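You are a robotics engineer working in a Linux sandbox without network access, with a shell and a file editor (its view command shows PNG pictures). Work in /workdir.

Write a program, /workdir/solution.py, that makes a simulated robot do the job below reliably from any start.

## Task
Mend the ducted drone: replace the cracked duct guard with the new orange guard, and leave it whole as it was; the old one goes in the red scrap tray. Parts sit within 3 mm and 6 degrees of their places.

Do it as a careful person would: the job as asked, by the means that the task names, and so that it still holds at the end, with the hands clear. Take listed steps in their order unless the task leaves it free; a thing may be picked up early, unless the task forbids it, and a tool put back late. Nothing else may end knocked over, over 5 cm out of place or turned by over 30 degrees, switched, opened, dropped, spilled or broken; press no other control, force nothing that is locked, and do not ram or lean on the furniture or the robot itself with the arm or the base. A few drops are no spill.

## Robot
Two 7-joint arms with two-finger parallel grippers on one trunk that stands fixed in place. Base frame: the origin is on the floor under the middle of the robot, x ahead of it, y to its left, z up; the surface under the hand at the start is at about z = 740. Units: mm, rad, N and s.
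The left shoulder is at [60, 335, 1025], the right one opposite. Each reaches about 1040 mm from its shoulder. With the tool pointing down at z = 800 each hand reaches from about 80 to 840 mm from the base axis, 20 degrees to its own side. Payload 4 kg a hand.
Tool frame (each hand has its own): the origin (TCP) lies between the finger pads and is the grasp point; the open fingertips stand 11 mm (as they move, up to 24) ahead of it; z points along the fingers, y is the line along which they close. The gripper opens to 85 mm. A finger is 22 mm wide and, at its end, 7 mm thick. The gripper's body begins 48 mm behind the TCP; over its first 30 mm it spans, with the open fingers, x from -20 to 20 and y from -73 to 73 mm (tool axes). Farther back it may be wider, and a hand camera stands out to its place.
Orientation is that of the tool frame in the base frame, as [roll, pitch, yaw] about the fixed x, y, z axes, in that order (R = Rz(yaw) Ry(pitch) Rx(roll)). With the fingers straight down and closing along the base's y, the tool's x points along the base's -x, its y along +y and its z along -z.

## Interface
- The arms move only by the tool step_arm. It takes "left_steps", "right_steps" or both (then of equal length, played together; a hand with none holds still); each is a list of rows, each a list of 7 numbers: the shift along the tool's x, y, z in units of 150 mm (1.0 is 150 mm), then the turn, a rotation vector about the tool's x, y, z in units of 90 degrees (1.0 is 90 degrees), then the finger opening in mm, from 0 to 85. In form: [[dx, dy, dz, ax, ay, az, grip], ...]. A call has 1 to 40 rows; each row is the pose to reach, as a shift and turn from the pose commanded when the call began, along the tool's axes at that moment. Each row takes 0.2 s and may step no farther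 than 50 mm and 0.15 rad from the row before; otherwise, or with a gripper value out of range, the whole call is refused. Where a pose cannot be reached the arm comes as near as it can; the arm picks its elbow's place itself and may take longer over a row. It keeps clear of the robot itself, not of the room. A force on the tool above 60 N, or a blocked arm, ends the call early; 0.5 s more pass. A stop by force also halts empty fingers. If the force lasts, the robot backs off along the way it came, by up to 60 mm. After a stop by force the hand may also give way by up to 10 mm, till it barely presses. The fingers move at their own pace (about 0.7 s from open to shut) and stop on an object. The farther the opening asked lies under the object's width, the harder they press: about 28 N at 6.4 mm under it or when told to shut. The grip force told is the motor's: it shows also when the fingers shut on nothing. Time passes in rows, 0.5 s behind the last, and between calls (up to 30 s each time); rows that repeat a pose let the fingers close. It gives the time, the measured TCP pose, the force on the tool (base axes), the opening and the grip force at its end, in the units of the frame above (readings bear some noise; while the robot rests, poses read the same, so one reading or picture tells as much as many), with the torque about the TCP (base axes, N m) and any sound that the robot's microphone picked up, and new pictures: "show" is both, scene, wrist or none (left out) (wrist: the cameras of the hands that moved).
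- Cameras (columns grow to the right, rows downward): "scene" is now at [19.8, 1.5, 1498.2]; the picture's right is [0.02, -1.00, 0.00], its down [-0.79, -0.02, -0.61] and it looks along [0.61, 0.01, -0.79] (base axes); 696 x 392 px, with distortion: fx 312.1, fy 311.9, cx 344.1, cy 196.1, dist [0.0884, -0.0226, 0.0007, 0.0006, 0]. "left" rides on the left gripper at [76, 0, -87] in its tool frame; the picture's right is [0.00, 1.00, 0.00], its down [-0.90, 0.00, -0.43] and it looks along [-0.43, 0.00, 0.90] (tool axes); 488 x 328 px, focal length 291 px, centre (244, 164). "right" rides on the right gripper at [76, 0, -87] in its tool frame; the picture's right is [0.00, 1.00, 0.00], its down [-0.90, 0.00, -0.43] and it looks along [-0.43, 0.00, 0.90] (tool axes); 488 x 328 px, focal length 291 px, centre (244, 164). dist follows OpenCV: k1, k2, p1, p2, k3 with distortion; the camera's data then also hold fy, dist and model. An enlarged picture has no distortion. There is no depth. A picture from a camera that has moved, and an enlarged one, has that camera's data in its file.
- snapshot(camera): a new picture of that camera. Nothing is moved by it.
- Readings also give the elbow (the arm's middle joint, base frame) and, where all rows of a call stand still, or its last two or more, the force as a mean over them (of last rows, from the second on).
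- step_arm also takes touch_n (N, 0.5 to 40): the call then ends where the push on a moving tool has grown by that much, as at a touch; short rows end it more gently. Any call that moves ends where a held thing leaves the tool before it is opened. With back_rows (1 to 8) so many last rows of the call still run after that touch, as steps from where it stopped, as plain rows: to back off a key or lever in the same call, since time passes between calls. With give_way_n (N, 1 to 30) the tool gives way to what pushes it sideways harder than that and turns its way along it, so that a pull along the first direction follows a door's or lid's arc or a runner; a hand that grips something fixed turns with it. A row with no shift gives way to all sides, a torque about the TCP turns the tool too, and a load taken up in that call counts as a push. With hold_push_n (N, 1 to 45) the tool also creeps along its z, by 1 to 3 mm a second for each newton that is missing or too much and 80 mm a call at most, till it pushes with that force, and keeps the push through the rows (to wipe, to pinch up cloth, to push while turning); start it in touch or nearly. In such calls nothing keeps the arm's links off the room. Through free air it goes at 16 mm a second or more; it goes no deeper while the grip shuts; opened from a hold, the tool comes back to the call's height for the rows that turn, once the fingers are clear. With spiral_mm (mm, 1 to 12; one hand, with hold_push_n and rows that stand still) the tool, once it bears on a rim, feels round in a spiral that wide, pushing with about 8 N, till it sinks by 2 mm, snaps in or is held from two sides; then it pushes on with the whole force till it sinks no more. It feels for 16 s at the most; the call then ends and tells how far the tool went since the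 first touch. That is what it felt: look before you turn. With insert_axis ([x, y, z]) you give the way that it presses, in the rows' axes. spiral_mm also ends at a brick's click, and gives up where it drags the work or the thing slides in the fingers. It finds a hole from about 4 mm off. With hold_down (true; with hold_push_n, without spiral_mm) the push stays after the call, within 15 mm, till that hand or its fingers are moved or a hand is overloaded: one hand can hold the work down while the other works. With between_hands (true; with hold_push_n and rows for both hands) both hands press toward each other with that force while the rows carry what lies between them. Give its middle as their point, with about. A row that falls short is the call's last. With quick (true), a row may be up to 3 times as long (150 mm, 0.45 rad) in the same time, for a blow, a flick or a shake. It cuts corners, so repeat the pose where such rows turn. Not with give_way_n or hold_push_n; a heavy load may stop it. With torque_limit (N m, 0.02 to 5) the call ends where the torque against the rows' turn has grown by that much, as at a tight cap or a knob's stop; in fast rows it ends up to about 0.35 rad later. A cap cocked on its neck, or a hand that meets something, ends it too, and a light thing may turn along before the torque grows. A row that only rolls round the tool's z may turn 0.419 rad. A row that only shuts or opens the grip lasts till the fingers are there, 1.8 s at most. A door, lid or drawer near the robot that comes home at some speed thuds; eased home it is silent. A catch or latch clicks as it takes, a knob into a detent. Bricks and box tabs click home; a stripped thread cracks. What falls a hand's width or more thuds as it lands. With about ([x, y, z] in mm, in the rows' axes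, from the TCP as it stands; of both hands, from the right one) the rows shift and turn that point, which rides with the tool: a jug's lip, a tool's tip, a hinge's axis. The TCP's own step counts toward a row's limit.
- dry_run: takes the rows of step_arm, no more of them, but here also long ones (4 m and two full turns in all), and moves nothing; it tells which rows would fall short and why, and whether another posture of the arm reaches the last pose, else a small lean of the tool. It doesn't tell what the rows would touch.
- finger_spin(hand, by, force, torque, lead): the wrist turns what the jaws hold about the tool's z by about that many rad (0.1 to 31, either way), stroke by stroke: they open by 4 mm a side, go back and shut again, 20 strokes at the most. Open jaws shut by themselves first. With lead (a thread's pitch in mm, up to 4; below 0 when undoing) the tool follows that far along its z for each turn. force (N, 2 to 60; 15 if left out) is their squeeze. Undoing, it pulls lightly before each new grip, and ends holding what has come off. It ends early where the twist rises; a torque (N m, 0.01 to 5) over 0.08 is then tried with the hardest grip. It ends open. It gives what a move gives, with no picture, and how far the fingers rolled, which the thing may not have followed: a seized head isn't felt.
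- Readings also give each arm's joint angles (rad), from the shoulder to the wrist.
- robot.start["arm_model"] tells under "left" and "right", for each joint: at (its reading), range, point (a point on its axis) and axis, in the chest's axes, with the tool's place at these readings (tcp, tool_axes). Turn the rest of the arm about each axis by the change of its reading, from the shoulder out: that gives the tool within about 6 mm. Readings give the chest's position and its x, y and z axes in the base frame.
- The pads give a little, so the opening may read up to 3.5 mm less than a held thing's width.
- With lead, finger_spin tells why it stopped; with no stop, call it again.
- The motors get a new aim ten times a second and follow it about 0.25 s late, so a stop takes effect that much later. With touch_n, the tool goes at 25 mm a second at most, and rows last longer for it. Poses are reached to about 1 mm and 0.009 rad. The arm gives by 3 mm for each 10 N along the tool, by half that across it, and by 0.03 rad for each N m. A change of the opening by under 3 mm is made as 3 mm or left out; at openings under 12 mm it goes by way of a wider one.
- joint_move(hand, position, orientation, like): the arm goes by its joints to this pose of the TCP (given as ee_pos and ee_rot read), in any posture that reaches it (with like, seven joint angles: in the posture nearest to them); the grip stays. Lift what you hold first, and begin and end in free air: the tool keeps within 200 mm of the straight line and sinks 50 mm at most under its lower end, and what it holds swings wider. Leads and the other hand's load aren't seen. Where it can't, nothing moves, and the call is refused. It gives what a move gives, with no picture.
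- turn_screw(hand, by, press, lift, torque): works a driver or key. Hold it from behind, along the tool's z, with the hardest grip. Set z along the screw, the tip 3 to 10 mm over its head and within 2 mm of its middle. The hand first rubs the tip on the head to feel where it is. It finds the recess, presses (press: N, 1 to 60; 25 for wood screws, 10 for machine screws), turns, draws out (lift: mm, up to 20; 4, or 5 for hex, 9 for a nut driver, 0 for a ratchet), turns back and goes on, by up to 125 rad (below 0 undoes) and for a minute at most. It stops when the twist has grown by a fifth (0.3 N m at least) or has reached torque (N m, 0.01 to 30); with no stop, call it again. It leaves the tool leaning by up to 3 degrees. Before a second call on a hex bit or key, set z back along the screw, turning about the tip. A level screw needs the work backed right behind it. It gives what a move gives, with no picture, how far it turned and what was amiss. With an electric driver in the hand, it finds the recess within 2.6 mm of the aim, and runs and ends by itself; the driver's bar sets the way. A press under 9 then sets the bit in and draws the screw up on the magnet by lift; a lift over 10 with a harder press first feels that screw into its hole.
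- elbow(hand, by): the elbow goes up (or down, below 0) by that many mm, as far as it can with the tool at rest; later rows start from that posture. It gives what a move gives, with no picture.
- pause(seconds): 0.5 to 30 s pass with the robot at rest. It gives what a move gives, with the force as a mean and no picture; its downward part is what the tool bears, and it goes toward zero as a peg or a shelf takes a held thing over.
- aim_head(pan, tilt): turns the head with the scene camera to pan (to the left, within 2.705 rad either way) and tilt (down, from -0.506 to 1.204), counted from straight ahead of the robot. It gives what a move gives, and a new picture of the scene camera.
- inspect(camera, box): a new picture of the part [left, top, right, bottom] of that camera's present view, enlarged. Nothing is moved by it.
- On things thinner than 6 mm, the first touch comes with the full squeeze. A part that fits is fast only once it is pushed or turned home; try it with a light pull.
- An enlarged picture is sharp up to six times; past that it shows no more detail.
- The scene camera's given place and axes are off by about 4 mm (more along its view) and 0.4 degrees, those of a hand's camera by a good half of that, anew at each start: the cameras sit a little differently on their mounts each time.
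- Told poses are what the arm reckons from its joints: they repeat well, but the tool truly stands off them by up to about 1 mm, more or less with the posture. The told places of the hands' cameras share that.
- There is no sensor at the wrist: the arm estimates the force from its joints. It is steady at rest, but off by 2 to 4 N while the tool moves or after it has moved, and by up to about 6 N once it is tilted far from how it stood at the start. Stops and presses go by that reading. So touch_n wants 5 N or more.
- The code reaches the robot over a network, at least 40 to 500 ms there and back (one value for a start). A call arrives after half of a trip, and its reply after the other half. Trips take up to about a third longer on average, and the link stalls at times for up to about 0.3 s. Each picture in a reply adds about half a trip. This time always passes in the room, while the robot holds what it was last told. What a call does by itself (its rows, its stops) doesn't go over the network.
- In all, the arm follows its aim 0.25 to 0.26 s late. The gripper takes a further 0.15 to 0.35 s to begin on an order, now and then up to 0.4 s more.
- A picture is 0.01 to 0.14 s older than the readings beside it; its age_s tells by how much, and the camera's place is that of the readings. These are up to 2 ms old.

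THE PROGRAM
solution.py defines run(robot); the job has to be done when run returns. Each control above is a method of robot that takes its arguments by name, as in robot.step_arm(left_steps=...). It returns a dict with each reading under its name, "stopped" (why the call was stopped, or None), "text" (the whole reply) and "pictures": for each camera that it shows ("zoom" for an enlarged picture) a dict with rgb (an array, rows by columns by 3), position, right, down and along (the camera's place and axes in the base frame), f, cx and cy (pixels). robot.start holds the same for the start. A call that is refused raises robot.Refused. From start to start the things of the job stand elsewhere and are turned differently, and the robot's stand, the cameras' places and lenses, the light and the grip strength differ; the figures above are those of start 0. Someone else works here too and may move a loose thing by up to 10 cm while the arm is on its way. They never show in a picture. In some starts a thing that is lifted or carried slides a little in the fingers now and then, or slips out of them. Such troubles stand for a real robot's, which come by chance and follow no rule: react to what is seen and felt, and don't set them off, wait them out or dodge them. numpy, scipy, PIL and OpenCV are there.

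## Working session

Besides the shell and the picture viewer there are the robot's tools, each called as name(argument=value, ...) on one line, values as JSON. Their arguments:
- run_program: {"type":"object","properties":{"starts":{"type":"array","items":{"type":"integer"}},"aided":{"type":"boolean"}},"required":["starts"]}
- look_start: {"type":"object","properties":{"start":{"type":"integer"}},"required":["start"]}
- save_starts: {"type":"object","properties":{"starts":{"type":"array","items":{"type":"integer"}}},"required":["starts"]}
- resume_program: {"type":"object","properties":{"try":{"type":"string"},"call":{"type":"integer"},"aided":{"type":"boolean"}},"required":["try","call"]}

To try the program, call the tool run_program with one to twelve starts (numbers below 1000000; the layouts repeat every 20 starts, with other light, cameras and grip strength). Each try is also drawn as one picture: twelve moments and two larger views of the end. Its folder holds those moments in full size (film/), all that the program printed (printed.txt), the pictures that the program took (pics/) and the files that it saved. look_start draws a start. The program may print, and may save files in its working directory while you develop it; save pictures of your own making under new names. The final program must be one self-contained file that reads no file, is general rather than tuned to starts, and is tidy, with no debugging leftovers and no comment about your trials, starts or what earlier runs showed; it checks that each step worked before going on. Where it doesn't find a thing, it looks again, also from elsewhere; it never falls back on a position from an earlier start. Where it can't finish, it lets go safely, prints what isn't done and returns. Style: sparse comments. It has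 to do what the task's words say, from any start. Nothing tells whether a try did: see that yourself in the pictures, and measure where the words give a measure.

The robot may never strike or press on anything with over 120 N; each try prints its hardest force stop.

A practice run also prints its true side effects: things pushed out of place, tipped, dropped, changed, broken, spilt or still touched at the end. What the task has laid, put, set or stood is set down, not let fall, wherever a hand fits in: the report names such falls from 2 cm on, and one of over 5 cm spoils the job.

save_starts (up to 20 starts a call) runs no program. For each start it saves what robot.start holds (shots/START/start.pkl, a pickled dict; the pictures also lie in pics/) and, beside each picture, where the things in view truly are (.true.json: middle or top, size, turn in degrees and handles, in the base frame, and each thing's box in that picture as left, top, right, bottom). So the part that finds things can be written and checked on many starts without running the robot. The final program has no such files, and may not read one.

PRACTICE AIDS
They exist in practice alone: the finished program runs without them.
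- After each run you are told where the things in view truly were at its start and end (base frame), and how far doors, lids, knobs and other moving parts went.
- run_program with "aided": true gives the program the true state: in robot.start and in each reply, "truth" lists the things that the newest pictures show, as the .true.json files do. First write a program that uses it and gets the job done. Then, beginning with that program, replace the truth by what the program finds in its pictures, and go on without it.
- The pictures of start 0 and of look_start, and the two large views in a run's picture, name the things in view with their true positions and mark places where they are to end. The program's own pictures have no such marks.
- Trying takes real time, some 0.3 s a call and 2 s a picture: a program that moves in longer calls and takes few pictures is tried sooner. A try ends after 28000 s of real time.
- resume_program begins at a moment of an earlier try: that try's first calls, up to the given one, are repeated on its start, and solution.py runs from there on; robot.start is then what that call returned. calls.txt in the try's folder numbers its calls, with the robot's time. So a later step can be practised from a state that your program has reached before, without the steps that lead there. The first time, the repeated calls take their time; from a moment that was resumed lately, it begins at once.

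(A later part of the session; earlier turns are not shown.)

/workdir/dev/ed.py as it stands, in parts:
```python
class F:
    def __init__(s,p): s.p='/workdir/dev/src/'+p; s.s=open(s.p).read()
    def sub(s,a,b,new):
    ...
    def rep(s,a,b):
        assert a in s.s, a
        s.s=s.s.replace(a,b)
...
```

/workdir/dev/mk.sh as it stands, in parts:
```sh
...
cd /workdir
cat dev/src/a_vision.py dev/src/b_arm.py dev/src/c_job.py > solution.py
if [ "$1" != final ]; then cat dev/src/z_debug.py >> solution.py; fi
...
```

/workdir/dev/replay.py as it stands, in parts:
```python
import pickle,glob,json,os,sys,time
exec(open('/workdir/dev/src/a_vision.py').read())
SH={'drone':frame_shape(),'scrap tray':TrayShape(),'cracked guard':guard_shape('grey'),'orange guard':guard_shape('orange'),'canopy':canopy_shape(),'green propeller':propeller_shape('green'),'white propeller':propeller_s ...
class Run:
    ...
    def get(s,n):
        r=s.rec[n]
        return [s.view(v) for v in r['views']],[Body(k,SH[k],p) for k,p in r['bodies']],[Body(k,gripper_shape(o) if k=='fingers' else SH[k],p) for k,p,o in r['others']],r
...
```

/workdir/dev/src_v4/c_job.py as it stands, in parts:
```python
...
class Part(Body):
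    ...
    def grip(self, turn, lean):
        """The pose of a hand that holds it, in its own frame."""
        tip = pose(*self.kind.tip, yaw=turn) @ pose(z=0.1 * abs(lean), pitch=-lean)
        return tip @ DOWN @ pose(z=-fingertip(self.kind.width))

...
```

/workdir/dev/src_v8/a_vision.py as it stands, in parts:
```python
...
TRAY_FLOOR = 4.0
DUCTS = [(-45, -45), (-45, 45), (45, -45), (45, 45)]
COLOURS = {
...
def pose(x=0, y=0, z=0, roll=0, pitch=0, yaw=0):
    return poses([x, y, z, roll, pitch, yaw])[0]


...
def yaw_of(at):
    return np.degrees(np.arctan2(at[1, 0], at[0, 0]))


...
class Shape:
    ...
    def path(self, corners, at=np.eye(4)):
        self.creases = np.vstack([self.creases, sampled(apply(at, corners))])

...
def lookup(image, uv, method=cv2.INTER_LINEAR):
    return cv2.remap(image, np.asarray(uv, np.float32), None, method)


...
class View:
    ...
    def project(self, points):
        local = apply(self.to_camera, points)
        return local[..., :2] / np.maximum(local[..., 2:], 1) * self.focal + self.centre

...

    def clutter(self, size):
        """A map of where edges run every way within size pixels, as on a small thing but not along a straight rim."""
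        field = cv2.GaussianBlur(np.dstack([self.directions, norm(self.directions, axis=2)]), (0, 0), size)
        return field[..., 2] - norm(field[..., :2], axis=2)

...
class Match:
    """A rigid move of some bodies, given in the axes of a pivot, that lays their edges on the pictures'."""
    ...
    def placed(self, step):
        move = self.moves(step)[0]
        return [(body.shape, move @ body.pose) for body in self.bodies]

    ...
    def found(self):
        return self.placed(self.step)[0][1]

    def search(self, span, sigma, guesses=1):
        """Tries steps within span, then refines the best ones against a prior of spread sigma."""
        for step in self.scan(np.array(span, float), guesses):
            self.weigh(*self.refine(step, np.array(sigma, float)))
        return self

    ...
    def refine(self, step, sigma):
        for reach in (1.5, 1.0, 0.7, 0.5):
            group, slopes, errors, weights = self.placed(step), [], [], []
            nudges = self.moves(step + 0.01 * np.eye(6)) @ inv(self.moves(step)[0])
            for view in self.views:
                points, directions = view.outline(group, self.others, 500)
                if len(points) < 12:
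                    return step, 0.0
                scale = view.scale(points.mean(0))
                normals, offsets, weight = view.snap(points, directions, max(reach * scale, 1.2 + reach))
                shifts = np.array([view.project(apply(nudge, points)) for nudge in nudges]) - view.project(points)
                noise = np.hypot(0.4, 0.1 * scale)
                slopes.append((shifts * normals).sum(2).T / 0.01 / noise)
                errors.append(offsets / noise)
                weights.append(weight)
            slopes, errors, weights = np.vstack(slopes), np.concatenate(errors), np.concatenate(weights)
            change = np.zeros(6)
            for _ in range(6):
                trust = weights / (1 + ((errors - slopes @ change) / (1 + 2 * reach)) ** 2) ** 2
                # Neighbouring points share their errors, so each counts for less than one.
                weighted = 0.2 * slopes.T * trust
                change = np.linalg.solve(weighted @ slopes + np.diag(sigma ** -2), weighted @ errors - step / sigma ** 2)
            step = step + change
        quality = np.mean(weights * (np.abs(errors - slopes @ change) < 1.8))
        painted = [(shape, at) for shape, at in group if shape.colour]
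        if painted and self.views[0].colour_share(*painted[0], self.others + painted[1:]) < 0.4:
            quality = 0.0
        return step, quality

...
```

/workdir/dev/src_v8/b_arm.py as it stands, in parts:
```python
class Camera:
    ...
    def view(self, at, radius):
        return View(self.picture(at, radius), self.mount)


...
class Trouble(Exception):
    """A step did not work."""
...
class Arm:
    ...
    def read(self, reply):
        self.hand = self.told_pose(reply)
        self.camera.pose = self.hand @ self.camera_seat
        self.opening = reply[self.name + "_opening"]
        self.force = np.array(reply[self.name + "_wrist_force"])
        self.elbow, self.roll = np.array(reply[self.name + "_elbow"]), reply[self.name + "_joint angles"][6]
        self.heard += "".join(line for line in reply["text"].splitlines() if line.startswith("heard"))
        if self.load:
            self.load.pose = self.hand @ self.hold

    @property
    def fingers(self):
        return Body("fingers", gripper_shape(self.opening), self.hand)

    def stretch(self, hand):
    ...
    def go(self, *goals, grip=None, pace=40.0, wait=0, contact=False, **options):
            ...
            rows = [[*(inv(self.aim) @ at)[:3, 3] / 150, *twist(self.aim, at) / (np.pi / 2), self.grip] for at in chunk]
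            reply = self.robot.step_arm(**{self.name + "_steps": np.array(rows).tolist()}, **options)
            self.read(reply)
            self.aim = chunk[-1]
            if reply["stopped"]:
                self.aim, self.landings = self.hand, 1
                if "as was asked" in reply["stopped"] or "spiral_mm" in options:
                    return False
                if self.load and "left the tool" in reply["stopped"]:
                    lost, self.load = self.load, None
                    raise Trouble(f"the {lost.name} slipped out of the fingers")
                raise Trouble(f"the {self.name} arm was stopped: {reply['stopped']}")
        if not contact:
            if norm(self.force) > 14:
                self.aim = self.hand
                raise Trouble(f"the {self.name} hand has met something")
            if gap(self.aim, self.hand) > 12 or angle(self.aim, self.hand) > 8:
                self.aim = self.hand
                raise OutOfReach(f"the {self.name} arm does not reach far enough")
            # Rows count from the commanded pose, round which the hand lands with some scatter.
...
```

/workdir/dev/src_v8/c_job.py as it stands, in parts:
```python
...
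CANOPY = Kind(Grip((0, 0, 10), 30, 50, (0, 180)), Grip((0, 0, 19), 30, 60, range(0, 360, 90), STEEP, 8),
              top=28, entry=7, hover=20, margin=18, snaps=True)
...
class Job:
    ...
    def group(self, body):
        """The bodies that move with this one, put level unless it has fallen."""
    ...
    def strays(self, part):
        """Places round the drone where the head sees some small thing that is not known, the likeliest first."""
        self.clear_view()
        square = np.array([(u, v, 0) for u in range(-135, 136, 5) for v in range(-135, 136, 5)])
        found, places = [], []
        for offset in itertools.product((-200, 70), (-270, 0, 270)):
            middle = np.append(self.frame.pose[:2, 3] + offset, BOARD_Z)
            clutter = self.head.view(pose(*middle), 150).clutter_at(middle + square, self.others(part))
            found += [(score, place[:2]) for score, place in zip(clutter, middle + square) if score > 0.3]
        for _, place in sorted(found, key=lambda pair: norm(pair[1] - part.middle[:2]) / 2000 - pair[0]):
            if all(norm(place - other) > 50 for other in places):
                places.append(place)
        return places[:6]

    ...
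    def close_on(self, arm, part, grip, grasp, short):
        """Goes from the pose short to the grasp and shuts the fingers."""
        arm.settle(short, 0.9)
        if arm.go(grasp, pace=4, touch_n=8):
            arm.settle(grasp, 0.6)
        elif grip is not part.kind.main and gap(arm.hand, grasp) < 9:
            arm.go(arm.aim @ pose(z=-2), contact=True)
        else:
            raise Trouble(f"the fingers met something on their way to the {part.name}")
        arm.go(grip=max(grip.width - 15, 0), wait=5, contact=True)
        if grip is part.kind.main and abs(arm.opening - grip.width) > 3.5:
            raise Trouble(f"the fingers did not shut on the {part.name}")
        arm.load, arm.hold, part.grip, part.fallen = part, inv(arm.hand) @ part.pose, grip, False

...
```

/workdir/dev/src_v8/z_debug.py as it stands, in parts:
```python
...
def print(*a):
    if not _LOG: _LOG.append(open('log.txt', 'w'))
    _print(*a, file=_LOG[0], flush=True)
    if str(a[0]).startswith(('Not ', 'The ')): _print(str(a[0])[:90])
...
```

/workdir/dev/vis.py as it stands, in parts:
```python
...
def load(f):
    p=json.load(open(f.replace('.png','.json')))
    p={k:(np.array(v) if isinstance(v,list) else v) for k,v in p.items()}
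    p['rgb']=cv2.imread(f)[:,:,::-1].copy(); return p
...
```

```bash
cd /workdir && awk '/^DROP green/{p=1} p' runs/032_start85/log.txt | grep -v "^   m.*q=0.[0-5]" | grep -v "^== peer\|^!!" | cut -c1-200 | sed 's/el=\[[^]]*\]//; s/step=\[[^]]*\]//; s/step_ //; s/ gf=[0-9.]*//' | awk '/^== recover/{$0=substr($0,1,30)} {print}' | awk '/pick_fallen/{p=1} /== recover/{p=0} p||/^Once|^==/' | sed -n 1,90p | cut -c1-150
```

```text
Once more, as drop green propeller
== recover green propeller [([
== pick_fallen right green propeller
   grip over [654.49, -86.47, 786.12, -143.58, 6.21] part [639.26, -99.02, 759.97, 150.12, 137.79] blocked 53 0.6s
#113 t=199.1 r rows=1 p=[633.6, -56.7, 925.5] F=[0.7, -0.5, 0.9] op=85.1  j7=2.621 
#114 t=206.8 joint r rows=0 p=[657.4, -81.9, 924.6] F=[0.3, -3.2, 2.1] op=85.1  j7=0.22 
#115 t=208.7 r rows=4 p=[657.4, -82.1, 865.0] F=[-0.1, -0.6, 2.2] op=24.0  j7=0.204 
#116 t=210.5 r rows=6 p=[657.7, -81.9, 836.3] F=[1.0, -2.3, 1.7] op=24.0  j7=0.201 
#118 t=212.3 r rows=1 p=[657.7, -82.4, 830.0] F=[0.6, -0.5, 7.0] op=24.0  j7=0.201 
#119 t=213.1 r rows=1 p=[657.4, -81.6, 829.3] F=[-1.3, -0.6, 11.3] op=24.3  j7=0.204 
#120 t=213.8 r rows=1 p=[656.8, -81.4, 828.7] F=[-4.1, -0.4, 15.6] op=25.0  j7=0.206 
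Once more, as the right hand has met something
== recover green propeller [([
== pick_fallen right green propeller
   grip over [655.07, -87.11, 783.29, -142.23, 0.46] part [640.36, -98.4, 757.23, -75.62, 138.42] blocked 60 1.3s
#133 t=259.4 r rows=1 p=[633.5, -56.4, 924.4] F=[-0.1, -1.0, 1.0] op=85.1  j7=2.684 
#134 t=267.1 joint r rows=0 p=[655.7, -86.6, 924.6] F=[0.3, -1.6, 1.3] op=85.1  j7=0.286 
#135 t=269.0 r rows=4 p=[655.2, -87.7, 865.4] F=[0.6, -0.8, 0.9] op=24.0  j7=0.286 
#136 t=270.9 r rows=7 p=[655.5, -87.6, 832.8] F=[-0.2, -1.7, 2.8] op=24.0  j7=0.286 
#138 t=272.7 r rows=1 p=[652.8, -87.1, 826.8] F=[0.7, -1.3, 1.3] op=24.0  j7=0.246 
#139 t=275.5 r rows=11 p=[653.3, -86.9, 786.2] F=[0.6, -1.9, 2.3] op=24.0  j7=0.244 
#140 t=276.2 r rows=1 p=[653.5, -86.9, 786.8] F=[0.6, -1.9, 2.3] op=24.0  j7=0.244 
#141 t=278.6 r rows=6 p=[650.4, -81.4, 787.4] F=[-4.2, 3.4, 3.4] op=5.8  j7=0.243 
#142 t=281.6 r rows=12 p=[649.8, -81.8, 791.8] F=[-3.0, 4.0, -2.2] op=5.8  j7=0.241 
#143 t=282.9 r rows=4 p=[651.2, -84.5, 807.5] F=[-2.7, 1.1, 0.4] op=4.8  j7=0.246  heard: pop
== turn_up right green propeller
#144 t=284.8 r rows=4 p=[653.1, -86.9, 939.3] F=[-0.2, 0.3, -1.3] op=3.8  j7=0.237 
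#145 t=292.7 joint r rows=0 p=[466.7, -174.2, 939.6] F=[-1.0, -2.1, 0.5] op=3.5  j7=2.649 
#146 t=295.0 r rows=9 p=[467.3, -174.3, 814.0] F=[-2.0, -2.2, 1.9] op=3.5  j7=2.539 
#147 t=297.8 r rows=11 p=[466.8, -174.3, 794.0] F=[-1.6, -2.5, 1.3] op=3.5  j7=2.524 
#148 t=300.1 r rows=6 p=[466.8, -174.3, 793.9] F=[-1.6, -2.6, 2.0] op=24.0  j7=2.524 
#149 t=302.9 r rows=11 p=[479.3, -127.5, 833.8] F=[-1.7, -3.2, 0.0] op=23.7  j7=2.58 
#150 t=304.1 r rows=3 p=[479.0, -127.4, 930.1] F=[-1.5, -2.1, -0.7] op=23.7  j7=2.658 
#151 t=307.3 joint r rows=0 p=[400.0, -380.3, 999.8] F=[0.9, 0.0, 1.7] op=24.0  j7=2.787  heard: thud
== recover green propeller [([
== strays green propeller
== pick_fallen right green propeller
   grip over [655.99, -73.5, 780.27, -129.98, 24.14] part [639.49, -84.83, 763.27, -68.38, 155.86] blocked 85 0.8s
#222 t=641.9 r rows=1 p=[626.5, -39.8, 924.7] F=[0.8, -2.8, 2.0] op=85.1  j7=2.449 
#223 t=647.6 joint r rows=0 p=[665.0, -92.0, 924.8] F=[0.0, -0.5, 1.4] op=85.1  j7=0.735 
#224 t=649.4 r rows=4 p=[664.7, -91.3, 865.0] F=[-0.7, -2.5, 3.2] op=24.0  j7=0.791 
#225 t=651.6 r rows=8 p=[664.8, -91.8, 826.2] F=[-0.5, -0.7, 2.3] op=24.0  j7=0.822 
#227 t=653.3 r rows=1 p=[662.1, -86.9, 816.1] F=[0.0, -0.4, 1.9] op=24.0  j7=0.833 
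#228 t=655.9 r rows=11 p=[658.1, -77.4, 791.8] F=[0.3, -1.7, 3.0] op=24.0  j7=0.838 stopped in row 10 (right hand): the force on the tool changed by a
Once more, as the fingers met something on their way to the green propeller
== recover green propeller [([
== pick_fallen right green propeller
   grip over [648.82, -106.51, 775.04, 112.24, 11.72] part [639.48, -84.67, 763.32, -68.07, 156.32] blocked 45 0.8s
#241 t=680.5 r rows=1 p=[628.7, -42.6, 924.4] F=[-1.2, -0.2, 1.8] op=85.1  j7=2.651 
#242 t=692.9 joint r rows=0 p=[654.0, -115.5, 924.8] F=[-0.6, -0.6, 0.9] op=85.1  j7=-1.389 
#243 t=694.2 r rows=4 p=[653.4, -114.9, 864.5] F=[0.6, -1.2, 1.0] op=23.7  j7=-1.367 
#244 t=696.6 r rows=9 p=[653.0, -115.8, 823.8] F=[-1.8, -1.9, 1.9] op=23.7  j7=-1.347 
   m160 @245 green propeller+0 q=0.91 [640.55, -85.03, 764.15, -68.22, 156.76]  TRUE [632.0, -81.0] z=736.0 yaw=175.0 tilt=156 (1.4s)
#246 t=698.3 r rows=1 p=[653.9, -113.8, 815.8] F=[0.1, -1.3, 2.0] op=23.7  j7=-1.353 
#247 t=701.1 r rows=11 p=[649.7, -107.0, 776.0] F=[-0.4, -1.8, 1.6] op=23.7  j7=-1.346 
#248 t=701.9 r rows=1 p=[649.5, -107.2, 775.7] F=[-0.5, -1.8, 1.4] op=23.7  j7=-1.346 
#249 t=702.6 r rows=1 p=[649.6, -107.2, 775.9] F=[-0.5, -1.8, 1.4] op=23.7  j7=-1.346 
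#250 t=705.0 r rows=6 p=[650.3, -109.8, 777.6] F=[-0.5, -3.9, 3.7] op=1.3  j7=-1.337 
#251 t=707.9 r rows=12 p=[649.6, -109.5, 783.2] F=[0.1, -3.6, -0.4] op=0.6  j7=-1.342 
#252 t=710.0 r rows=4 p=[649.3, -107.8, 797.1] F=[-0.3, -0.7, 1.3] op=0.6  j7=-1.346 
== turn_up right green propeller
#253 t=712.7 r rows=4 p=[650.5, -107.1, 939.6] F=[-1.0, -0.6, 2.6] op=0.6  j7=-1.412 
#254 t=725.1 joint r rows=0 p=[457.6, -176.4, 939.8] F=[-1.1, -4.5, 1.4] op=0.6  j7=2.615 
#255 t=728.2 r rows=9 p=[457.2, -176.8, 813.0] F=[-1.6, -3.8, 1.4] op=0.6  j7=2.513 
#256 t=730.9 r rows=11 p=[457.0, -176.9, 792.9] F=[-2.4, -3.4, 1.5] op=0.6  j7=2.506 
#257 t=733.3 r rows=6 p=[457.0, -176.9, 792.9] F=[-2.4, -3.4, 1.7] op=24.0  j7=2.506 
#258 t=736.0 r rows=11 p=[469.4, -130.6, 833.5] F=[-3.7, -3.7, 0.8] op=24.0  j7=2.56 
#259 t=737.2 r rows=3 p=[469.8, -130.3, 930.0] F=[-1.0, -2.1, 1.8] op=24.0  j7=2.637 
#260 t=740.4 joint r rows=0 p=[400.0, -380.3, 1000.2] F=[-0.4, -2.1, 1.4] op=24.0  j7=2.777 
== recover green propeller [([
== pick_fallen right green propeller
   grip main [449.49, -184.1, 772.03, -34.02, 5.31] part [447.61, -183.07, 739.54, -173.98, 0.78] blocked 0 0.2s
#269 t=764.5 r rows=5 p=[454.2, -186.5, 865.1] F=[-0.2, -1.8, 1.6] op=26.2  j7=2.246 
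#270 t=766.9 r rows=9 p=[453.1, -186.1, 821.8] F=[-0.6, -2.8, 3.5] op=26.2  j7=2.26 
   m168 @271 green propeller+0 q=1.13 [447.98, -182.41, 738.79, -173.92, 0.43]  TRUE [452.0, -188.0] z=740.0 yaw=-54.0 tilt=0 (1.7s)
#272 t=768.6 r rows=1 p=[453.5, -185.9, 810.8] F=[-0.8, -2.4, 1.8] op=26.2  j7=2.271 
#273 t=771.2 r rows=10 p=[450.4, -183.4, 771.3] F=[-1.5, -2.3, 3.2] op=26.2  j7=2.262 
#274 t=771.9 r rows=1 p=[450.1, -183.7, 771.1] F=[-1.5, -2.4, 3.2] op=26.2  j7=2.262 
#275 t=774.3 r rows=6 p=[450.2, -183.7, 771.2] F=[-1.5, -2.3, 3.2] op=12.2  j7=2.262 
#276 t=777.2 r rows=12 p=[450.1, -183.9, 779.0] F=[-0.4, -2.3, 2.8] op=12.2  j7=2.26 
#277 t=778.6 r rows=4 p=[449.9, -183.7, 793.9] F=[-0.2, -1.8, 0.5] op=12.2  j7=2.255 
   m169 @278 green propeller+0 q=0.72 [447.19, -182.39, 761.93, -174.08, 0.57]  TRUE [452.0, -188.0] z=763.0 yaw=-54.0 tilt=0 (0.2s)
== park right green propeller
#279 t=782.4 r rows=15 p=[475.3, -192.6, 797.0] F=[-0.2, -1.9, 2.2] op=12.2  j7=1.855 
   m170 @280 green propeller+0 q=0.71 [474.31, -190.04, 765.3, 30.23, 0.17]  TRUE [474.0, -197.0] z=765.0 yaw=-89.0 tilt=1 (0.2s)
== set_down right 
#281 t=783.6 r rows=2 p=[474.8, -192.2, 775.6] F=[-0.5, -0.7, 2.2] op=12.2  j7=1.862 
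#282 t=784.9 r rows=4 p=[475.6, -192.0, 771.1] F=[0.8, -0.9, 3.2] op=12.2  j7=1.864 
#283 t=786.9 r rows=5 p=[475.6, -192.0, 771.2] F=[0.7, -1.0, 2.6] op=26.2  j7=1.864 
#284 t=788.0 r rows=3 p=[475.0, -192.8, 797.8] F=[-0.9, -0.9, 1.6] op=26.2  j7=1.845 
```

```bash
cd /workdir && python - <<'E'
import glob,re
for f in sorted(glob.glob('runs/02[5-8]_*/log.txt')+glob.glob('runs/032_*/log.txt')):
    L=open(f).read().split('\n')
    for i,l in enumerate(L):
        if l.startswith('   grip') and 'propeller' in L[i-1]:
            ops=[];end=''
            for m in L[i+1:]:
                if m.startswith('== recover'):
                    t=eval(m[m.index('['):]); end+=' -> '+str(sorted({(int(c[2]),int(k)) for c,z,y,k in t if c[2]!=803})); break
                if m.startswith('== set_down') or m.startswith('== fit'): end+=' ok'; break
                if m.startswith('Once'): end+=' !'+m[14:50]
                if m.startswith('== turn_up'): end+=' turn'
                if 'left the tool' in m: end+=' LOST'
                if 'pop' in m: end+=' POP'
                g=re.search(r'op=([\d.]+) gf=([\d.]+)',m)
                if g and float(g[2])>10 and len(ops)<3: ops.append(float(g[1]))
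            p=re.findall(r'\[(.*?)\]',l); h=eval(p[0]); q=eval(p[1])
            print(f[5:16],l.split()[1],'ht %d'%h[4],'z %d tilt %d'%(q[2],q[4]),'bl',l.split()[-2],ops,end)
E
```

```text
025_start42 main ht 0 z 739 tilt 0 bl 0 [12.0, 12.0, 12.0]  !drop -> [(54, 0)]
025_start42 edge ht 40 z 766 tilt 67 bl 0 []  !the white propeller does not lie as  -> []
025_start42 edge ht 29 z 759 tilt 67 bl 0 []  !the fingers met something on their w -> []
025_start42 edge ht 40 z 760 tilt 66 bl 0 []  !the white propeller does not lie as  -> []
025_start42 edge ht 25 z 767 tilt 69 bl 0 []  !the white propeller does not lie as  -> []
025_start42 edge ht 39 z 761 tilt 69 bl 0 []  !the white propeller does not lie as  -> []
025_start42 edge ht 23 z 766 tilt 69 bl 6 []  !the white propeller does not lie as  -> []
025_start42 edge ht 18 z 775 tilt 69 bl 0 []  !the white propeller does not lie as  -> []
025_start42 edge ht 18 z 779 tilt 71 bl 0 []  !the white propeller does not lie as  -> []
025_start42 edge ht 19 z 776 tilt 70 bl 0 []  !the white propeller does not lie as  -> []
025_start42 edge ht 36 z 764 tilt 68 bl 0 []  !the white propeller does not lie as  -> []
025_start42 edge ht 24 z 762 tilt 71 bl 16 []  !the white propeller does not lie as  -> []
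025_start42 edge ht 30 z 766 tilt 66 bl 0 []  !the right arm was stopped: stopped i -> []
025_start43 edge ht 5 z 753 tilt 136 bl 0 [11.9, 11.9, 11.9]  !the green propeller is no longer wel -> [(776, 141)]
025_start43 edge ht 4 z 752 tilt 136 bl 0 [11.9, 11.9, 11.9]  !the green propeller is no longer wel -> [(775, 137)]
025_start43 edge ht 19 z 753 tilt 136 bl 0 [0.7, 0.4, 0.4]  turn !the left arm does not reach far enou -> [(933, 97)]
025_start43 edge ht 5 z 753 tilt 136 bl 0 [11.9, 11.9, 11.9]  !the green propeller is no longer wel -> [(769, 137)]
025_start43 edge ht 28 z 753 tilt 136 bl 0 [11.5, 11.5, 11.5]  !the green propeller is no longer wel -> [(768, 139)]
025_start43 edge ht 0 z 754 tilt 179 bl 0 []  !the green propeller does not lie as  -> [(748, 180)]
025_start43 edge ht 0 z 755 tilt 179 bl 0 [0.7, 0.7, 0.7]  turn -> [(746, 137)]
025_start43 edge ht 5 z 754 tilt 136 bl 0 [11.9, 11.9, 11.9]  !the green propeller is no longer wel -> [(769, 138)]
025_start43 edge ht 4 z 753 tilt 136 bl 0 [11.9, 11.9, 11.9]  !the green propeller is no longer wel -> [(769, 137)]
025_start43 edge ht 19 z 753 tilt 136 bl 0 [0.4, 0.4, 0.4]  !the green propeller is no longer wel -> [(787, 113)]
025_start43 edge ht 6 z 752 tilt 137 bl 0 [11.9, 11.9, 11.9]  !the green propeller is no longer wel -> [(769, 137)]
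025_start43 edge ht 28 z 753 tilt 136 bl 0 [11.5, 11.5, 11.5]  !the green propeller is no longer wel -> [(768, 138)]
025_start43 edge ht 0 z 755 tilt 179 bl 0 [0.7, 0.7, 0.7]  turn -> [(753, 137)]
025_start43 edge ht 5 z 754 tilt 136 bl 0 [11.9, 11.9, 11.9]  !the green propeller is no longer wel -> [(774, 138)]
025_start43 edge ht 4 z 753 tilt 136 bl 0 [11.9, 11.9, 11.9]  !the green propeller is no longer wel -> [(776, 137)]
025_start43 edge ht 19 z 753 tilt 136 bl 0 [0.7, 0.4, 0.4]  !the green propeller is no longer wel -> [(787, 115)]
025_start43 edge ht 1 z 755 tilt 178 bl 0 [0.7, 0.7, 0.7]  turn -> [(746, 137)]
025_start43 edge ht 6 z 752 tilt 137 bl 0 [11.9, 11.9, 11.9]  !the green propeller is no longer wel -> [(769, 137)]
025_start43 edge ht 28 z 753 tilt 136 bl 0 [11.5, 11.5, 11.5]  !the green propeller is no longer wel -> [(768, 138)]
025_start43 edge ht 19 z 752 tilt 136 bl 0 [0.4, 0.4, 0.4]  !the green propeller is no longer wel -> [(793, 115)]
025_start43 edge ht 1 z 755 tilt 178 bl 0 [0.7, 0.7, 0.7]  !the green propeller is no longer wel -> [(783, 110)]
025_start43 edge ht 0 z 754 tilt 179 bl 0 [0.7, 0.7, 0.7]  !the green propeller is no longer wel -> [(776, 112)]
025_start43 edge ht 19 z 752 tilt 136 bl 0 [0.7, 0.4, 0.4]  turn -> [(748, 180)]
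025_start43 edge ht 0 z 753 tilt 179 bl 0 [0.7, 0.7, 0.7]  !the green propeller is no longer wel -> [(777, 111)]
025_start43 edge ht 4 z 753 tilt 136 bl 0 [11.9, 11.9, 11.9]  !the green propeller is no longer wel -> [(769, 138)]
025_start43 edge ht 4 z 752 tilt 136 bl 0 [11.9, 11.9, 11.9]  !the green propeller is no longer wel -> [(768, 137)]
025_start43 edge ht 28 z 753 tilt 136 bl 0 [11.5, 11.5, 11.5]  !the green propeller is no longer wel -> [(768, 138)]
025_start43 edge ht 1 z 755 tilt 178 bl 0 [0.7, 0.7, 0.7]  !the green propeller is no longer wel -> [(776, 112)]
025_start43 edge ht 19 z 753 tilt 136 bl 0 [0.4, 0.4, 0.4]  !the green propeller is no longer wel -> [(785, 113)]
025_start43 edge ht 0 z 754 tilt 179 bl 0 [0.7, 0.7, 0.7]  turn -> [(748, 180)]
025_start43 edge ht 0 z 754 tilt 179 bl 0 [1.1, 1.1, 1.1]  !the green propeller is no longer wel -> [(785, 109)]
025_start43 edge ht 19 z 753 tilt 136 bl 0 [0.4, 0.4, 0.4]  !the green propeller is no longer wel -> [(788, 114)]
025_start43 edge ht 0 z 755 tilt 179 bl 0 [0.7, 0.7, 0.7]  !the green propeller is no longer wel -> [(778, 110)]
025_start43 edge ht 28 z 753 tilt 136 bl 0 [11.5, 11.5, 11.5]  !the green propeller is no longer wel -> [(768, 137)]
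025_start43 edge ht 19 z 753 tilt 136 bl 0 [0.4, 0.4, 0.4]  !the green propeller is no longer wel
026_start43 main ht 0 z 739 tilt 0 bl 0 [11.9, 11.9, 11.9]  !drop -> [(748, 0)]
026_start43 main ht 0 z 738 tilt 0 bl 0 [11.5, 11.5, 11.5]  !drop -> [(753, 137)]
026_start43 over ht 23 z 753 tilt 136 bl 0 []  !the green propeller does not lie as  -> [(753, 137)]
026_start43 over ht 2 z 753 tilt 137 bl 0 [11.5, 11.5, 11.5]  turn -> [(748, 0)]
026_start43 main ht 0 z 738 tilt 0 bl 0 [11.9, 11.9, 11.9]  !drop -> [(748, 0)]
026_start43 main ht 0 z 739 tilt 0 bl 0 [11.9, 11.9, 11.9]  !drop -> [(746, 137)]
026_start43 over ht 22 z 753 tilt 136 bl 0 []  !the green propeller does not lie as  -> [(746, 137)]
026_start43 over ht 2 z 753 tilt 136 bl 0 [11.5, 11.5, 11.5]  turn -> [(748, 0)]
026_start43 main ht 0 z 738 tilt 0 bl 0 [11.9, 11.9, 11.9]  !drop -> [(759, 153)]
026_start43 over ht 23 z 763 tilt 152 bl 1 [0.7, 0.7, 0.7]  POP turn -> [(748, 0)]
026_start43 main ht 0 z 738 tilt 0 bl 0 [11.9, 11.9, 11.9]  !drop -> [(748, 180)]
026_start43 over ht 16 z 755 tilt 178 bl 0 [0.7, 0.7, 0.7]  turn -> [(746, 137)]
026_start43 over ht 16 z 753 tilt 136 bl 0 [11.9, 11.9, 11.9]  turn -> [(748, 0)]
026_start43 main ht 0 z 738 tilt 0 bl 0 [11.9, 11.9, 11.9]  !drop -> [(746, 137)]
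026_start43 over ht 23 z 752 tilt 137 bl 0 []  !the green propeller does not lie as 
027_start42 over ht 12 z 760 tilt 123 bl 0 [10.8, 10.8, 11.2]  turn -> [(748, 0)]
027_start42 main ht 0 z 739 tilt 0 bl 0 [11.5, 11.5, 11.5]  LOST !drop -> [(8, 0)]
027_start43 main ht 0 z 738 tilt 0 bl 0 [11.9, 11.9, 11.9]  !drop -> [(750, 21)]
027_start43 main ht 20 z 743 tilt 20 bl 0 [11.5, 11.5, 11.5]  !drop -> [(753, 137)]
027_start43 over ht 22 z 753 tilt 136 bl 0 [11.5, 11.5, 11.5]  turn -> [(748, 0)]
027_start43 main ht 0 z 738 tilt 0 bl 0 [11.9, 11.9, 11.9]  !drop -> [(746, 137)]
027_start43 over ht 17 z 752 tilt 136 bl 0 [11.9, 11.9, 11.9]  turn -> [(748, 0)]
027_start43 main ht 0 z 739 tilt 0 bl 0 [11.9, 11.9, 11.9]  !drop -> [(748, 0)]
027_start43 main ht 0 z 737 tilt 0 bl 0 [11.9, 11.9, 11.9]  !drop -> [(748, 0)]
027_start43 main ht 0 z 738 tilt 0 bl 0 [11.9, 11.9, 11.9]  !drop
028_start60 main ht 37 z 786 tilt 59 bl 63 []  !the right hand has met something -> [(748, 0), (797, 68)]
028_start60 over ht 4 z 787 tilt 69 bl 89 []  !the fingers met something on their w -> [(748, 0), (796, 65)]
028_start60 over ht 3 z 787 tilt 69 bl 87 []  !the fingers met something on their w -> [(748, 0), (796, 65)]
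028_start60 over ht 3 z 787 tilt 69 bl 87 []  !the fingers met something on their w -> [(748, 0), (796, 65)]
028_start60 over ht 26 z 787 tilt 69 bl 117 []  !the fingers met something on their w
028_start61 main ht 0 z 800 tilt 0 bl 0 [12.1, 12.1, 12.1]  ok
028_start61 main ht 8 z 806 tilt 8 bl 0 [12.1, 12.1, 12.1]  ok
028_start61 over ht 20 z 756 tilt 151 bl 0 [11.7, 0.9, 0.9]  turn -> [(748, 0)]
028_start61 main ht 0 z 738 tilt 0 bl 0 [12.1, 12.1, 12.1]  ok
028_start62 over ht 17 z 755 tilt 178 bl 0 [0.8, 0.8, 0.8]  turn -> [(748, 0)]
028_start62 main ht 0 z 739 tilt 0 bl 0 [11.6, 11.6, 11.6]  ok
028_start62 main ht 0 z 801 tilt 0 bl 0 [12.0, 12.0, 12.0]  ok
028_start62 over ht 19 z 752 tilt 153 bl 20 [0.8, 0.8, 0.8]  turn -> [(748, 0), (753, 137)]
028_start63 main ht 9 z 802 tilt 9 bl 0 [11.9, 11.9, 11.9]  ok
028_start63 main ht 0 z 738 tilt 0 bl 0 [11.9, 11.9, 11.9]  ok
028_start64 over ht 18 z 754 tilt 179 bl 0 [0.7, 0.7, 0.7]  turn -> [(748, 0)]
028_start64 main ht 0 z 739 tilt 0 bl 0 []  !the green propeller does not lie as  -> [(748, 0)]
028_start64 main ht 0 z 738 tilt 0 bl 0 [11.5, 11.5, 11.5]  ok
028_start64 main ht 0 z 746 tilt 0 bl 0 [11.5, 11.5, 11.5]  ok
028_start64 over ht 5 z 760 tilt 132 bl 77 []  !the right hand has met something -> [(748, 0), (753, 133)]
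028_start64 over ht 23 z 760 tilt 132 bl 72 [2.1, 0.7, 0.7]  turn -> [(748, 0)]
028_start64 main ht 0 z 738 tilt 0 bl 0 [11.5, 11.5, 11.5]  ok
028_start64 over ht 0 z 754 tilt 179 bl 0 []  !the fingers met something on their w -> [(748, 0), (748, 180)]
028_start64 over ht 0 z 755 tilt 179 bl 0 []  !the fingers met something on their w -> [(748, 0), (748, 180)]
028_start64 over ht 12 z 753 tilt 179 bl 35 []  !the fingers met something on their w -> [(748, 0), (748, 180)]
028_start64 over ht 18 z 754 tilt 179 bl 66 []  !the fingers met something on their w -> [(748, 0), (748, 180)]
028_start64 over ht 5 z 755 tilt 179 bl 60 []  !the fingers met something on their w -> [(748, 0), (748, 180)]
028_start64 over ht 12 z 754 tilt 179 bl 35 [1.2, 1.2, 1.2]  turn -> [(748, 0), (748, 180)]
028_start64 over ht 12 z 755 tilt 179 bl 0 [0.7, 0.7, 0.7]  turn -> [(748, 0)]
028_start64 main ht 0 z 739 tilt 0 bl 0 [11.5, 11.5, 11.5]  ok
028_start64 main ht 18 z 747 tilt 0 bl 0 [12.0, 12.0, 12.0]  ok
028_start64 main ht 0 z 739 tilt 0 bl 0 [12.0, 12.0, 12.0]  ok
028_start65 main ht 11 z 741 tilt 11 bl 0 [11.8, 11.8, 11.8]  ok
028_start65 main ht 2 z 747 tilt 2 bl 0 [11.5, 11.5, 11.5]  ok
028_start65 main ht 0 z 737 tilt 0 bl 0 [11.8, 11.8, 11.8]  ok
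028_start65 main ht 0 z 738 tilt 0 bl 0 [11.5, 11.5, 11.5]  ok
028_start65 main ht 0 z 739 tilt 0 bl 0 [11.8, 11.8, 11.8]  ok
028_start65 main ht 5 z 739 tilt 0 bl 0 [11.8, 11.8, 11.8]  ok
028_start65 main ht 0 z 740 tilt 0 bl 0 [11.8, 11.8, 11.8]  ok
028_start65 main ht 4 z 739 tilt 1 bl 0 [11.8, 11.8, 11.8]  ok
028_start65 over ht 6 z 754 tilt 179 bl 0 [0.7, 0.7, 0.7]  turn -> [(748, 0), (748, 180)]
028_start65 over ht 12 z 754 tilt 179 bl 0 []  !the right hand has met something -> [(748, 0), (748, 180)]
028_start65 over ht 17 z 754 tilt 179 bl 0 [0.7, 0.7, 0.7]  turn -> [(748, 0)]
028_start65 main ht 1 z 739 tilt 1 bl 0 [11.8, 11.8, 11.8]  ok
028_start65 over ht 19 z 784 tilt 52 bl 118 []  !the fingers met something on their w -> [(788, 57), (788, 58)]
032_start83 main ht 10 z 740 tilt 10 bl 0 [12.0, 12.0, 12.0]  ok
032_start83 over ht 16 z 761 tilt 136 bl 35 []  !the left hand has met something -> [(748, 0), (754, 137)]
032_start83 over ht 8 z 761 tilt 135 bl 28 [1.1, 0.8, 0.8]  turn LOST -> [(748, 0)]
032_start83 over ht 22 z 802 tilt 116 bl 0 [0.0, 0.0, 0.0]  turn -> [(748, 0)]
032_start84 main ht 4 z 801 tilt 7 bl 0 [11.5, 11.5, 11.5]  ok
032_start84 main ht 20 z 744 tilt 20 bl 0 [11.5, 11.5, 11.5]  ok
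032_start85 over ht 6 z 759 tilt 137 bl 53 []  !the right hand has met something -> [(748, 0), (754, 137)]
032_start85 over ht 0 z 757 tilt 138 bl 60 [5.8, 5.8, 4.8]  POP turn -> [(748, 0), (758, 156)]
032_start85 over ht 24 z 763 tilt 155 bl 85 []  !the fingers met something on their w -> [(748, 0), (758, 156)]
032_start85 over ht 11 z 763 tilt 156 bl 45 [1.3, 0.6, 0.6]  turn -> [(748, 0)]
032_start85 main ht 5 z 739 tilt 0 bl 0 [12.2, 12.2, 12.2]  ok
032_start87 over ht 32 z 785 tilt 107 bl 130 []  !the fingers met something on their w -> [(748, 0), (780, 108)]
032_start87 over ht 31 z 785 tilt 114 bl 125 []  !the fingers met something on their w -> [(748, 0), (779, 115)]
032_start87 over ht 44 z 787 tilt 117 bl 126 []  !the fingers met something on their w -> [(748, 0), (779, 116)]
032_start87 over ht 27 z 786 tilt 117 bl 120 []  !the fingers met something on their w -> [(748, 0), (779, 117)]
032_start87 over ht 40 z 785 tilt 118 bl 128 []  !the fingers met something on their w -> [(748, 0), (779, 114)]
032_start87 over ht 27 z 787 tilt 116 bl 118 []  !the fingers met something on their w -> [(748, 0), (779, 116)]
032_start89 main ht 14 z 743 tilt 14 bl 0 [11.9, 11.9, 11.9]  ok
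032_start89 over ht 51 z 795 tilt 78 bl 0 [1.7, 1.3, 0.7]  turn -> [(748, 0)]
032_start89 main ht 0 z 739 tilt 0 bl 0 [0.0]  !the fingers did not shut on the gree -> [(748, 0)]
032_start89 main ht 0 z 739 tilt 0 bl 0 [11.9, 11.9, 0.0]  LOST !the green propeller slipped out of t -> [(748, 0)]
032_start89 main ht 0 z 739 tilt 0 bl 0 [11.9, 11.9, 11.9]  ok
032_start89 main ht 7 z 803 tilt 7 bl 0 [11.9, 11.9, 11.9]  ok
032_start89 main ht 0 z 739 tilt 0 bl 0 [11.9, 11.9, 11.9]  ok
032_start89 main ht 10 z 740 tilt 10 bl 0 [11.9, 11.9, 11.9]  ok
032_start90 main ht 45 z 784 tilt 65 bl 0 [16.8]  !the fingers did not shut on the gree -> [(748, 0), (787, 68)]
032_start90 main ht 44 z 781 tilt 62 bl 0 [17.2]  !the fingers did not shut on the gree -> [(748, 0), (786, 67)]
032_start90 main ht 38 z 782 tilt 61 bl 0 [14.8, 14.8, 15.2]  !the green propeller is no longer wel -> [(748, 0), (804, 68)]
032_start90 over ht 23 z 769 tilt 113 bl 148 []  !the fingers met something on their w -> [(748, 0), (774, 113)]
032_start90 over ht 14 z 770 tilt 113 bl 143 []  !the fingers met something on their w -> [(748, 0), (774, 113)]
032_start90 over ht 23 z 770 tilt 113 bl 144 []  !the fingers met something on their w -> [(748, 0), (774, 113)]
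032_start90 over ht 15 z 771 tilt 113 bl 143 []  !the fingers met something on their w
032_start91 over ht 16 z 760 tilt 55 bl 0 [1.3, 0.7, 0.7]  turn -> [(748, 0)]
032_start91 main ht 0 z 739 tilt 0 bl 0 [12.1, 12.1, 12.1]  ok
```

```bash
cd /workdir && python - <<'E'
import sys; sys.path.insert(0,'/workdir/dev')
from ed import F
with F('a_vision.py') as f:
    f.rep("DUCTS = [(-45, -45), (-45, 45), (45, -45), (45, 45)]","# The far ones first, so that no propeller is carried over another's empty duct.\nDUCTS = [(45, -45), (45, 45), (-45, -45), (-45, 45)]")
    f.rep('''    def clutter(self, size):''','''    def glare(self, points):
        """Which points lie where the picture is blown out."""
        return lookup(self.rgb.min(2), self.project(points)[None])[0] > 245

    def clutter(self, size):''')
    f.rep("group, slopes, errors, weights = self.placed(step), [], [], []","group, slopes, errors, weights, glare = self.placed(step), [], [], [], []")
    f.rep("""                weights.append(weight)
""","""                weights.append(weight)
                glare.append(view.glare(points))
""")
    f.rep("""        quality = np.mean(weights * (np.abs(errors - slopes @ change) < 1.8))
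""","""        found = weights * (np.abs(errors - slopes @ change) < 1.8)
        # White shows no edge against glare.
        excused = 0.7 * np.concatenate(glare) * (1 - found) * (group[0][0].colour == "white")
        quality = found.mean() / (1 - excused.mean())
""")
with F('b_arm.py') as f:
    f.rep("""        if self.load:
            self.load.pose = self.hand @ self.hold

    @property""","""        if self.load:
            self.load.pose = self.hand @ self.hold
            if "left the tool" in (reply["stopped"] or ""):
                lost, self.load, self.aim = self.load, None, self.hand
                raise Trouble(f"the {lost.name} slipped out of the fingers")

    @property""")
    f.rep("""                if self.load and "left the tool" in reply["stopped"]:
                    lost, self.load = self.load, None
                    raise Trouble(f"the {lost.name} slipped out of the fingers")
""","")
with F('c_job.py') as f:
    f.rep("range(-135, 136, 5) for v in range(-135, 136, 5)","range(-150, 151, 5) for v in range(-150, 151, 5)")
    f.rep("itertools.product((-200, 70), (-270, 0, 270))","itertools.product((-270, 30), (-300, 0, 300))")
    f.rep("self.head.view(pose(*middle), 150)","self.head.view(pose(*middle), 165)")
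    f.rep("""        if grip is part.kind.main and abs(arm.opening - grip.width) > 3.5:
            raise Trouble(f"the fingers did not shut on the {part.name}")
""","""        widths = {grip.width, part.kind.main.width}
        if grip is not CANOPY.overturned and min(abs(arm.opening - width) for width in widths) > 2.3:
            raise Trouble(f"the fingers did not shut on the {part.name} alone")
""")
E
cat > /tmp/t.py <<'E'
exec(open('/workdir/dev/replay.py').read())
R=Run('032_start95')
for n in (7,11,13,16,18,21,23):
    v,b,o,r=R.get(n)
    M=Match(v,b,o,r['pivot']).search(r['span'],r['sigma'],r['guesses'])
    print(n,round(r['q'],2),round(M.quality,2),round(yaw_of(M.found)))
E
python /tmp/t.py; dev/mk.sh
```

```text
7 0.43 0.54 30
11 0.33 0.33 7
13 0.4 0.53 29
16 0.36 0.43 30
18 0.42 0.52 29
21 0.42 0.53 30
23 0.4 0.54 30
1581 solution.py
```

run_program(starts=[95,1001], aided=true)

```text
start 95: the program ran to its end; ended at 442 s after 256 calls; force stops 0; side effects: none; picture: runs/034_start95/film.png
truly, at the start (base frame, mm): orange guard middle [603.0, 81.0, 760.0], turned -158.0 degrees; green propeller middle [665.0, -162.0, 803.0], turned -90.0 degrees; white propeller middle [665.0, -72.0, 803.0], turned -90.0 degrees; green propeller middle [575.0, -72.0, 803.0], turned -90.0 degrees; white propeller middle [575.0, -162.0, 803.0], turned -90.0 degrees; blue camera canopy middle [620.0, -110.0, 815.0], turned -90.0 degrees; cracked duct guard middle [620.0, -110.0, 793.0], turned -90.0 degrees; red scrap tray top [625.0, -360.0, 752.0], turned -90.0 degrees; red scrap tray middle [625.0, -360.0, 759.0], turned -90.0 degrees; ducted drone middle [620.0, -110.0, 778.0], turned -90.0 degrees; beige repair board middle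 [655.0, -110.0, 744.0], turned -90.0 degrees
truly, at the end (base frame, mm): orange guard middle [621.0, -110.0, 793.0], turned -180.0 degrees; green propeller middle [666.0, -162.0, 803.0], turned -90.0 degrees; white propeller middle [666.0, -72.0, 803.0], turned -91.0 degrees; green propeller middle [576.0, -72.0, 803.0], turned -90.0 degrees; white propeller middle [576.0, -162.0, 803.0], turned -91.0 degrees; blue camera canopy middle [621.0, -110.0, 815.0], turned -91.0 degrees; cracked duct guard middle [628.0, -362.0, 764.0], turned -91.0 degrees; red scrap tray top [625.0, -360.0, 752.0], turned -90.0 degrees; green swab tube middle [475.0, 605.0, 780.0], turned -90.0 degrees; red scrap tray middle [625.0, -360.0, 759.0], turned -90.0 degrees; blue spray bottle middle [475.0, 670.0, 787.0], turned -90.0 degrees; ducted drone middle [621.0, -110.0, 778.0], turned -90.0 degrees

start 1001: the program ran to its end; ended at 448 s after 258 calls; force stops 0; side effects: none; picture: runs/034_start1001/film.png
truly, at the start (base frame, mm): orange guard middle [495.0, 288.0, 760.0], turned 154.0 degrees; green propeller middle [615.0, -62.0, 803.0], turned -90.0 degrees; white propeller middle [615.0, 28.0, 803.0], turned -90.0 degrees; green propeller middle [525.0, 28.0, 803.0], turned -90.0 degrees; white propeller middle [525.0, -62.0, 803.0], turned -90.0 degrees; blue camera canopy middle [570.0, -10.0, 815.0], turned -90.0 degrees; cracked duct guard middle [570.0, -10.0, 793.0], turned -90.0 degrees; red scrap tray top [575.0, -260.0, 752.0], turned -90.0 degrees; ducted drone middle [570.0, -10.0, 778.0], turned -90.0 degrees; beige repair board middle [605.0, -10.0, 744.0], turned -90.0 degrees; red scrap tray middle [575.0, -260.0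, 759.0], turned -90.0 degrees
truly, at the end (base frame, mm): orange guard middle [572.0, -10.0, 793.0], turned 90.0 degrees; green propeller middle [616.0, -61.0, 803.0], turned -90.0 degrees; white propeller middle [616.0, 29.0, 803.0], turned -91.0 degrees; green propeller middle [526.0, 29.0, 803.0], turned -90.0 degrees; white propeller middle [526.0, -61.0, 803.0], turned -91.0 degrees; blue camera canopy middle [571.0, -9.0, 815.0], turned -89.0 degrees; cracked duct guard middle [576.0, -259.0, 764.0], turned -90.0 degrees; red scrap tray top [575.0, -260.0, 752.0], turned -90.0 degrees; red scrap tray middle [575.0, -260.0, 759.0], turned -90.0 degrees; green swab tube middle [425.0, 705.0, 780.0], turned -90.0 degrees
```

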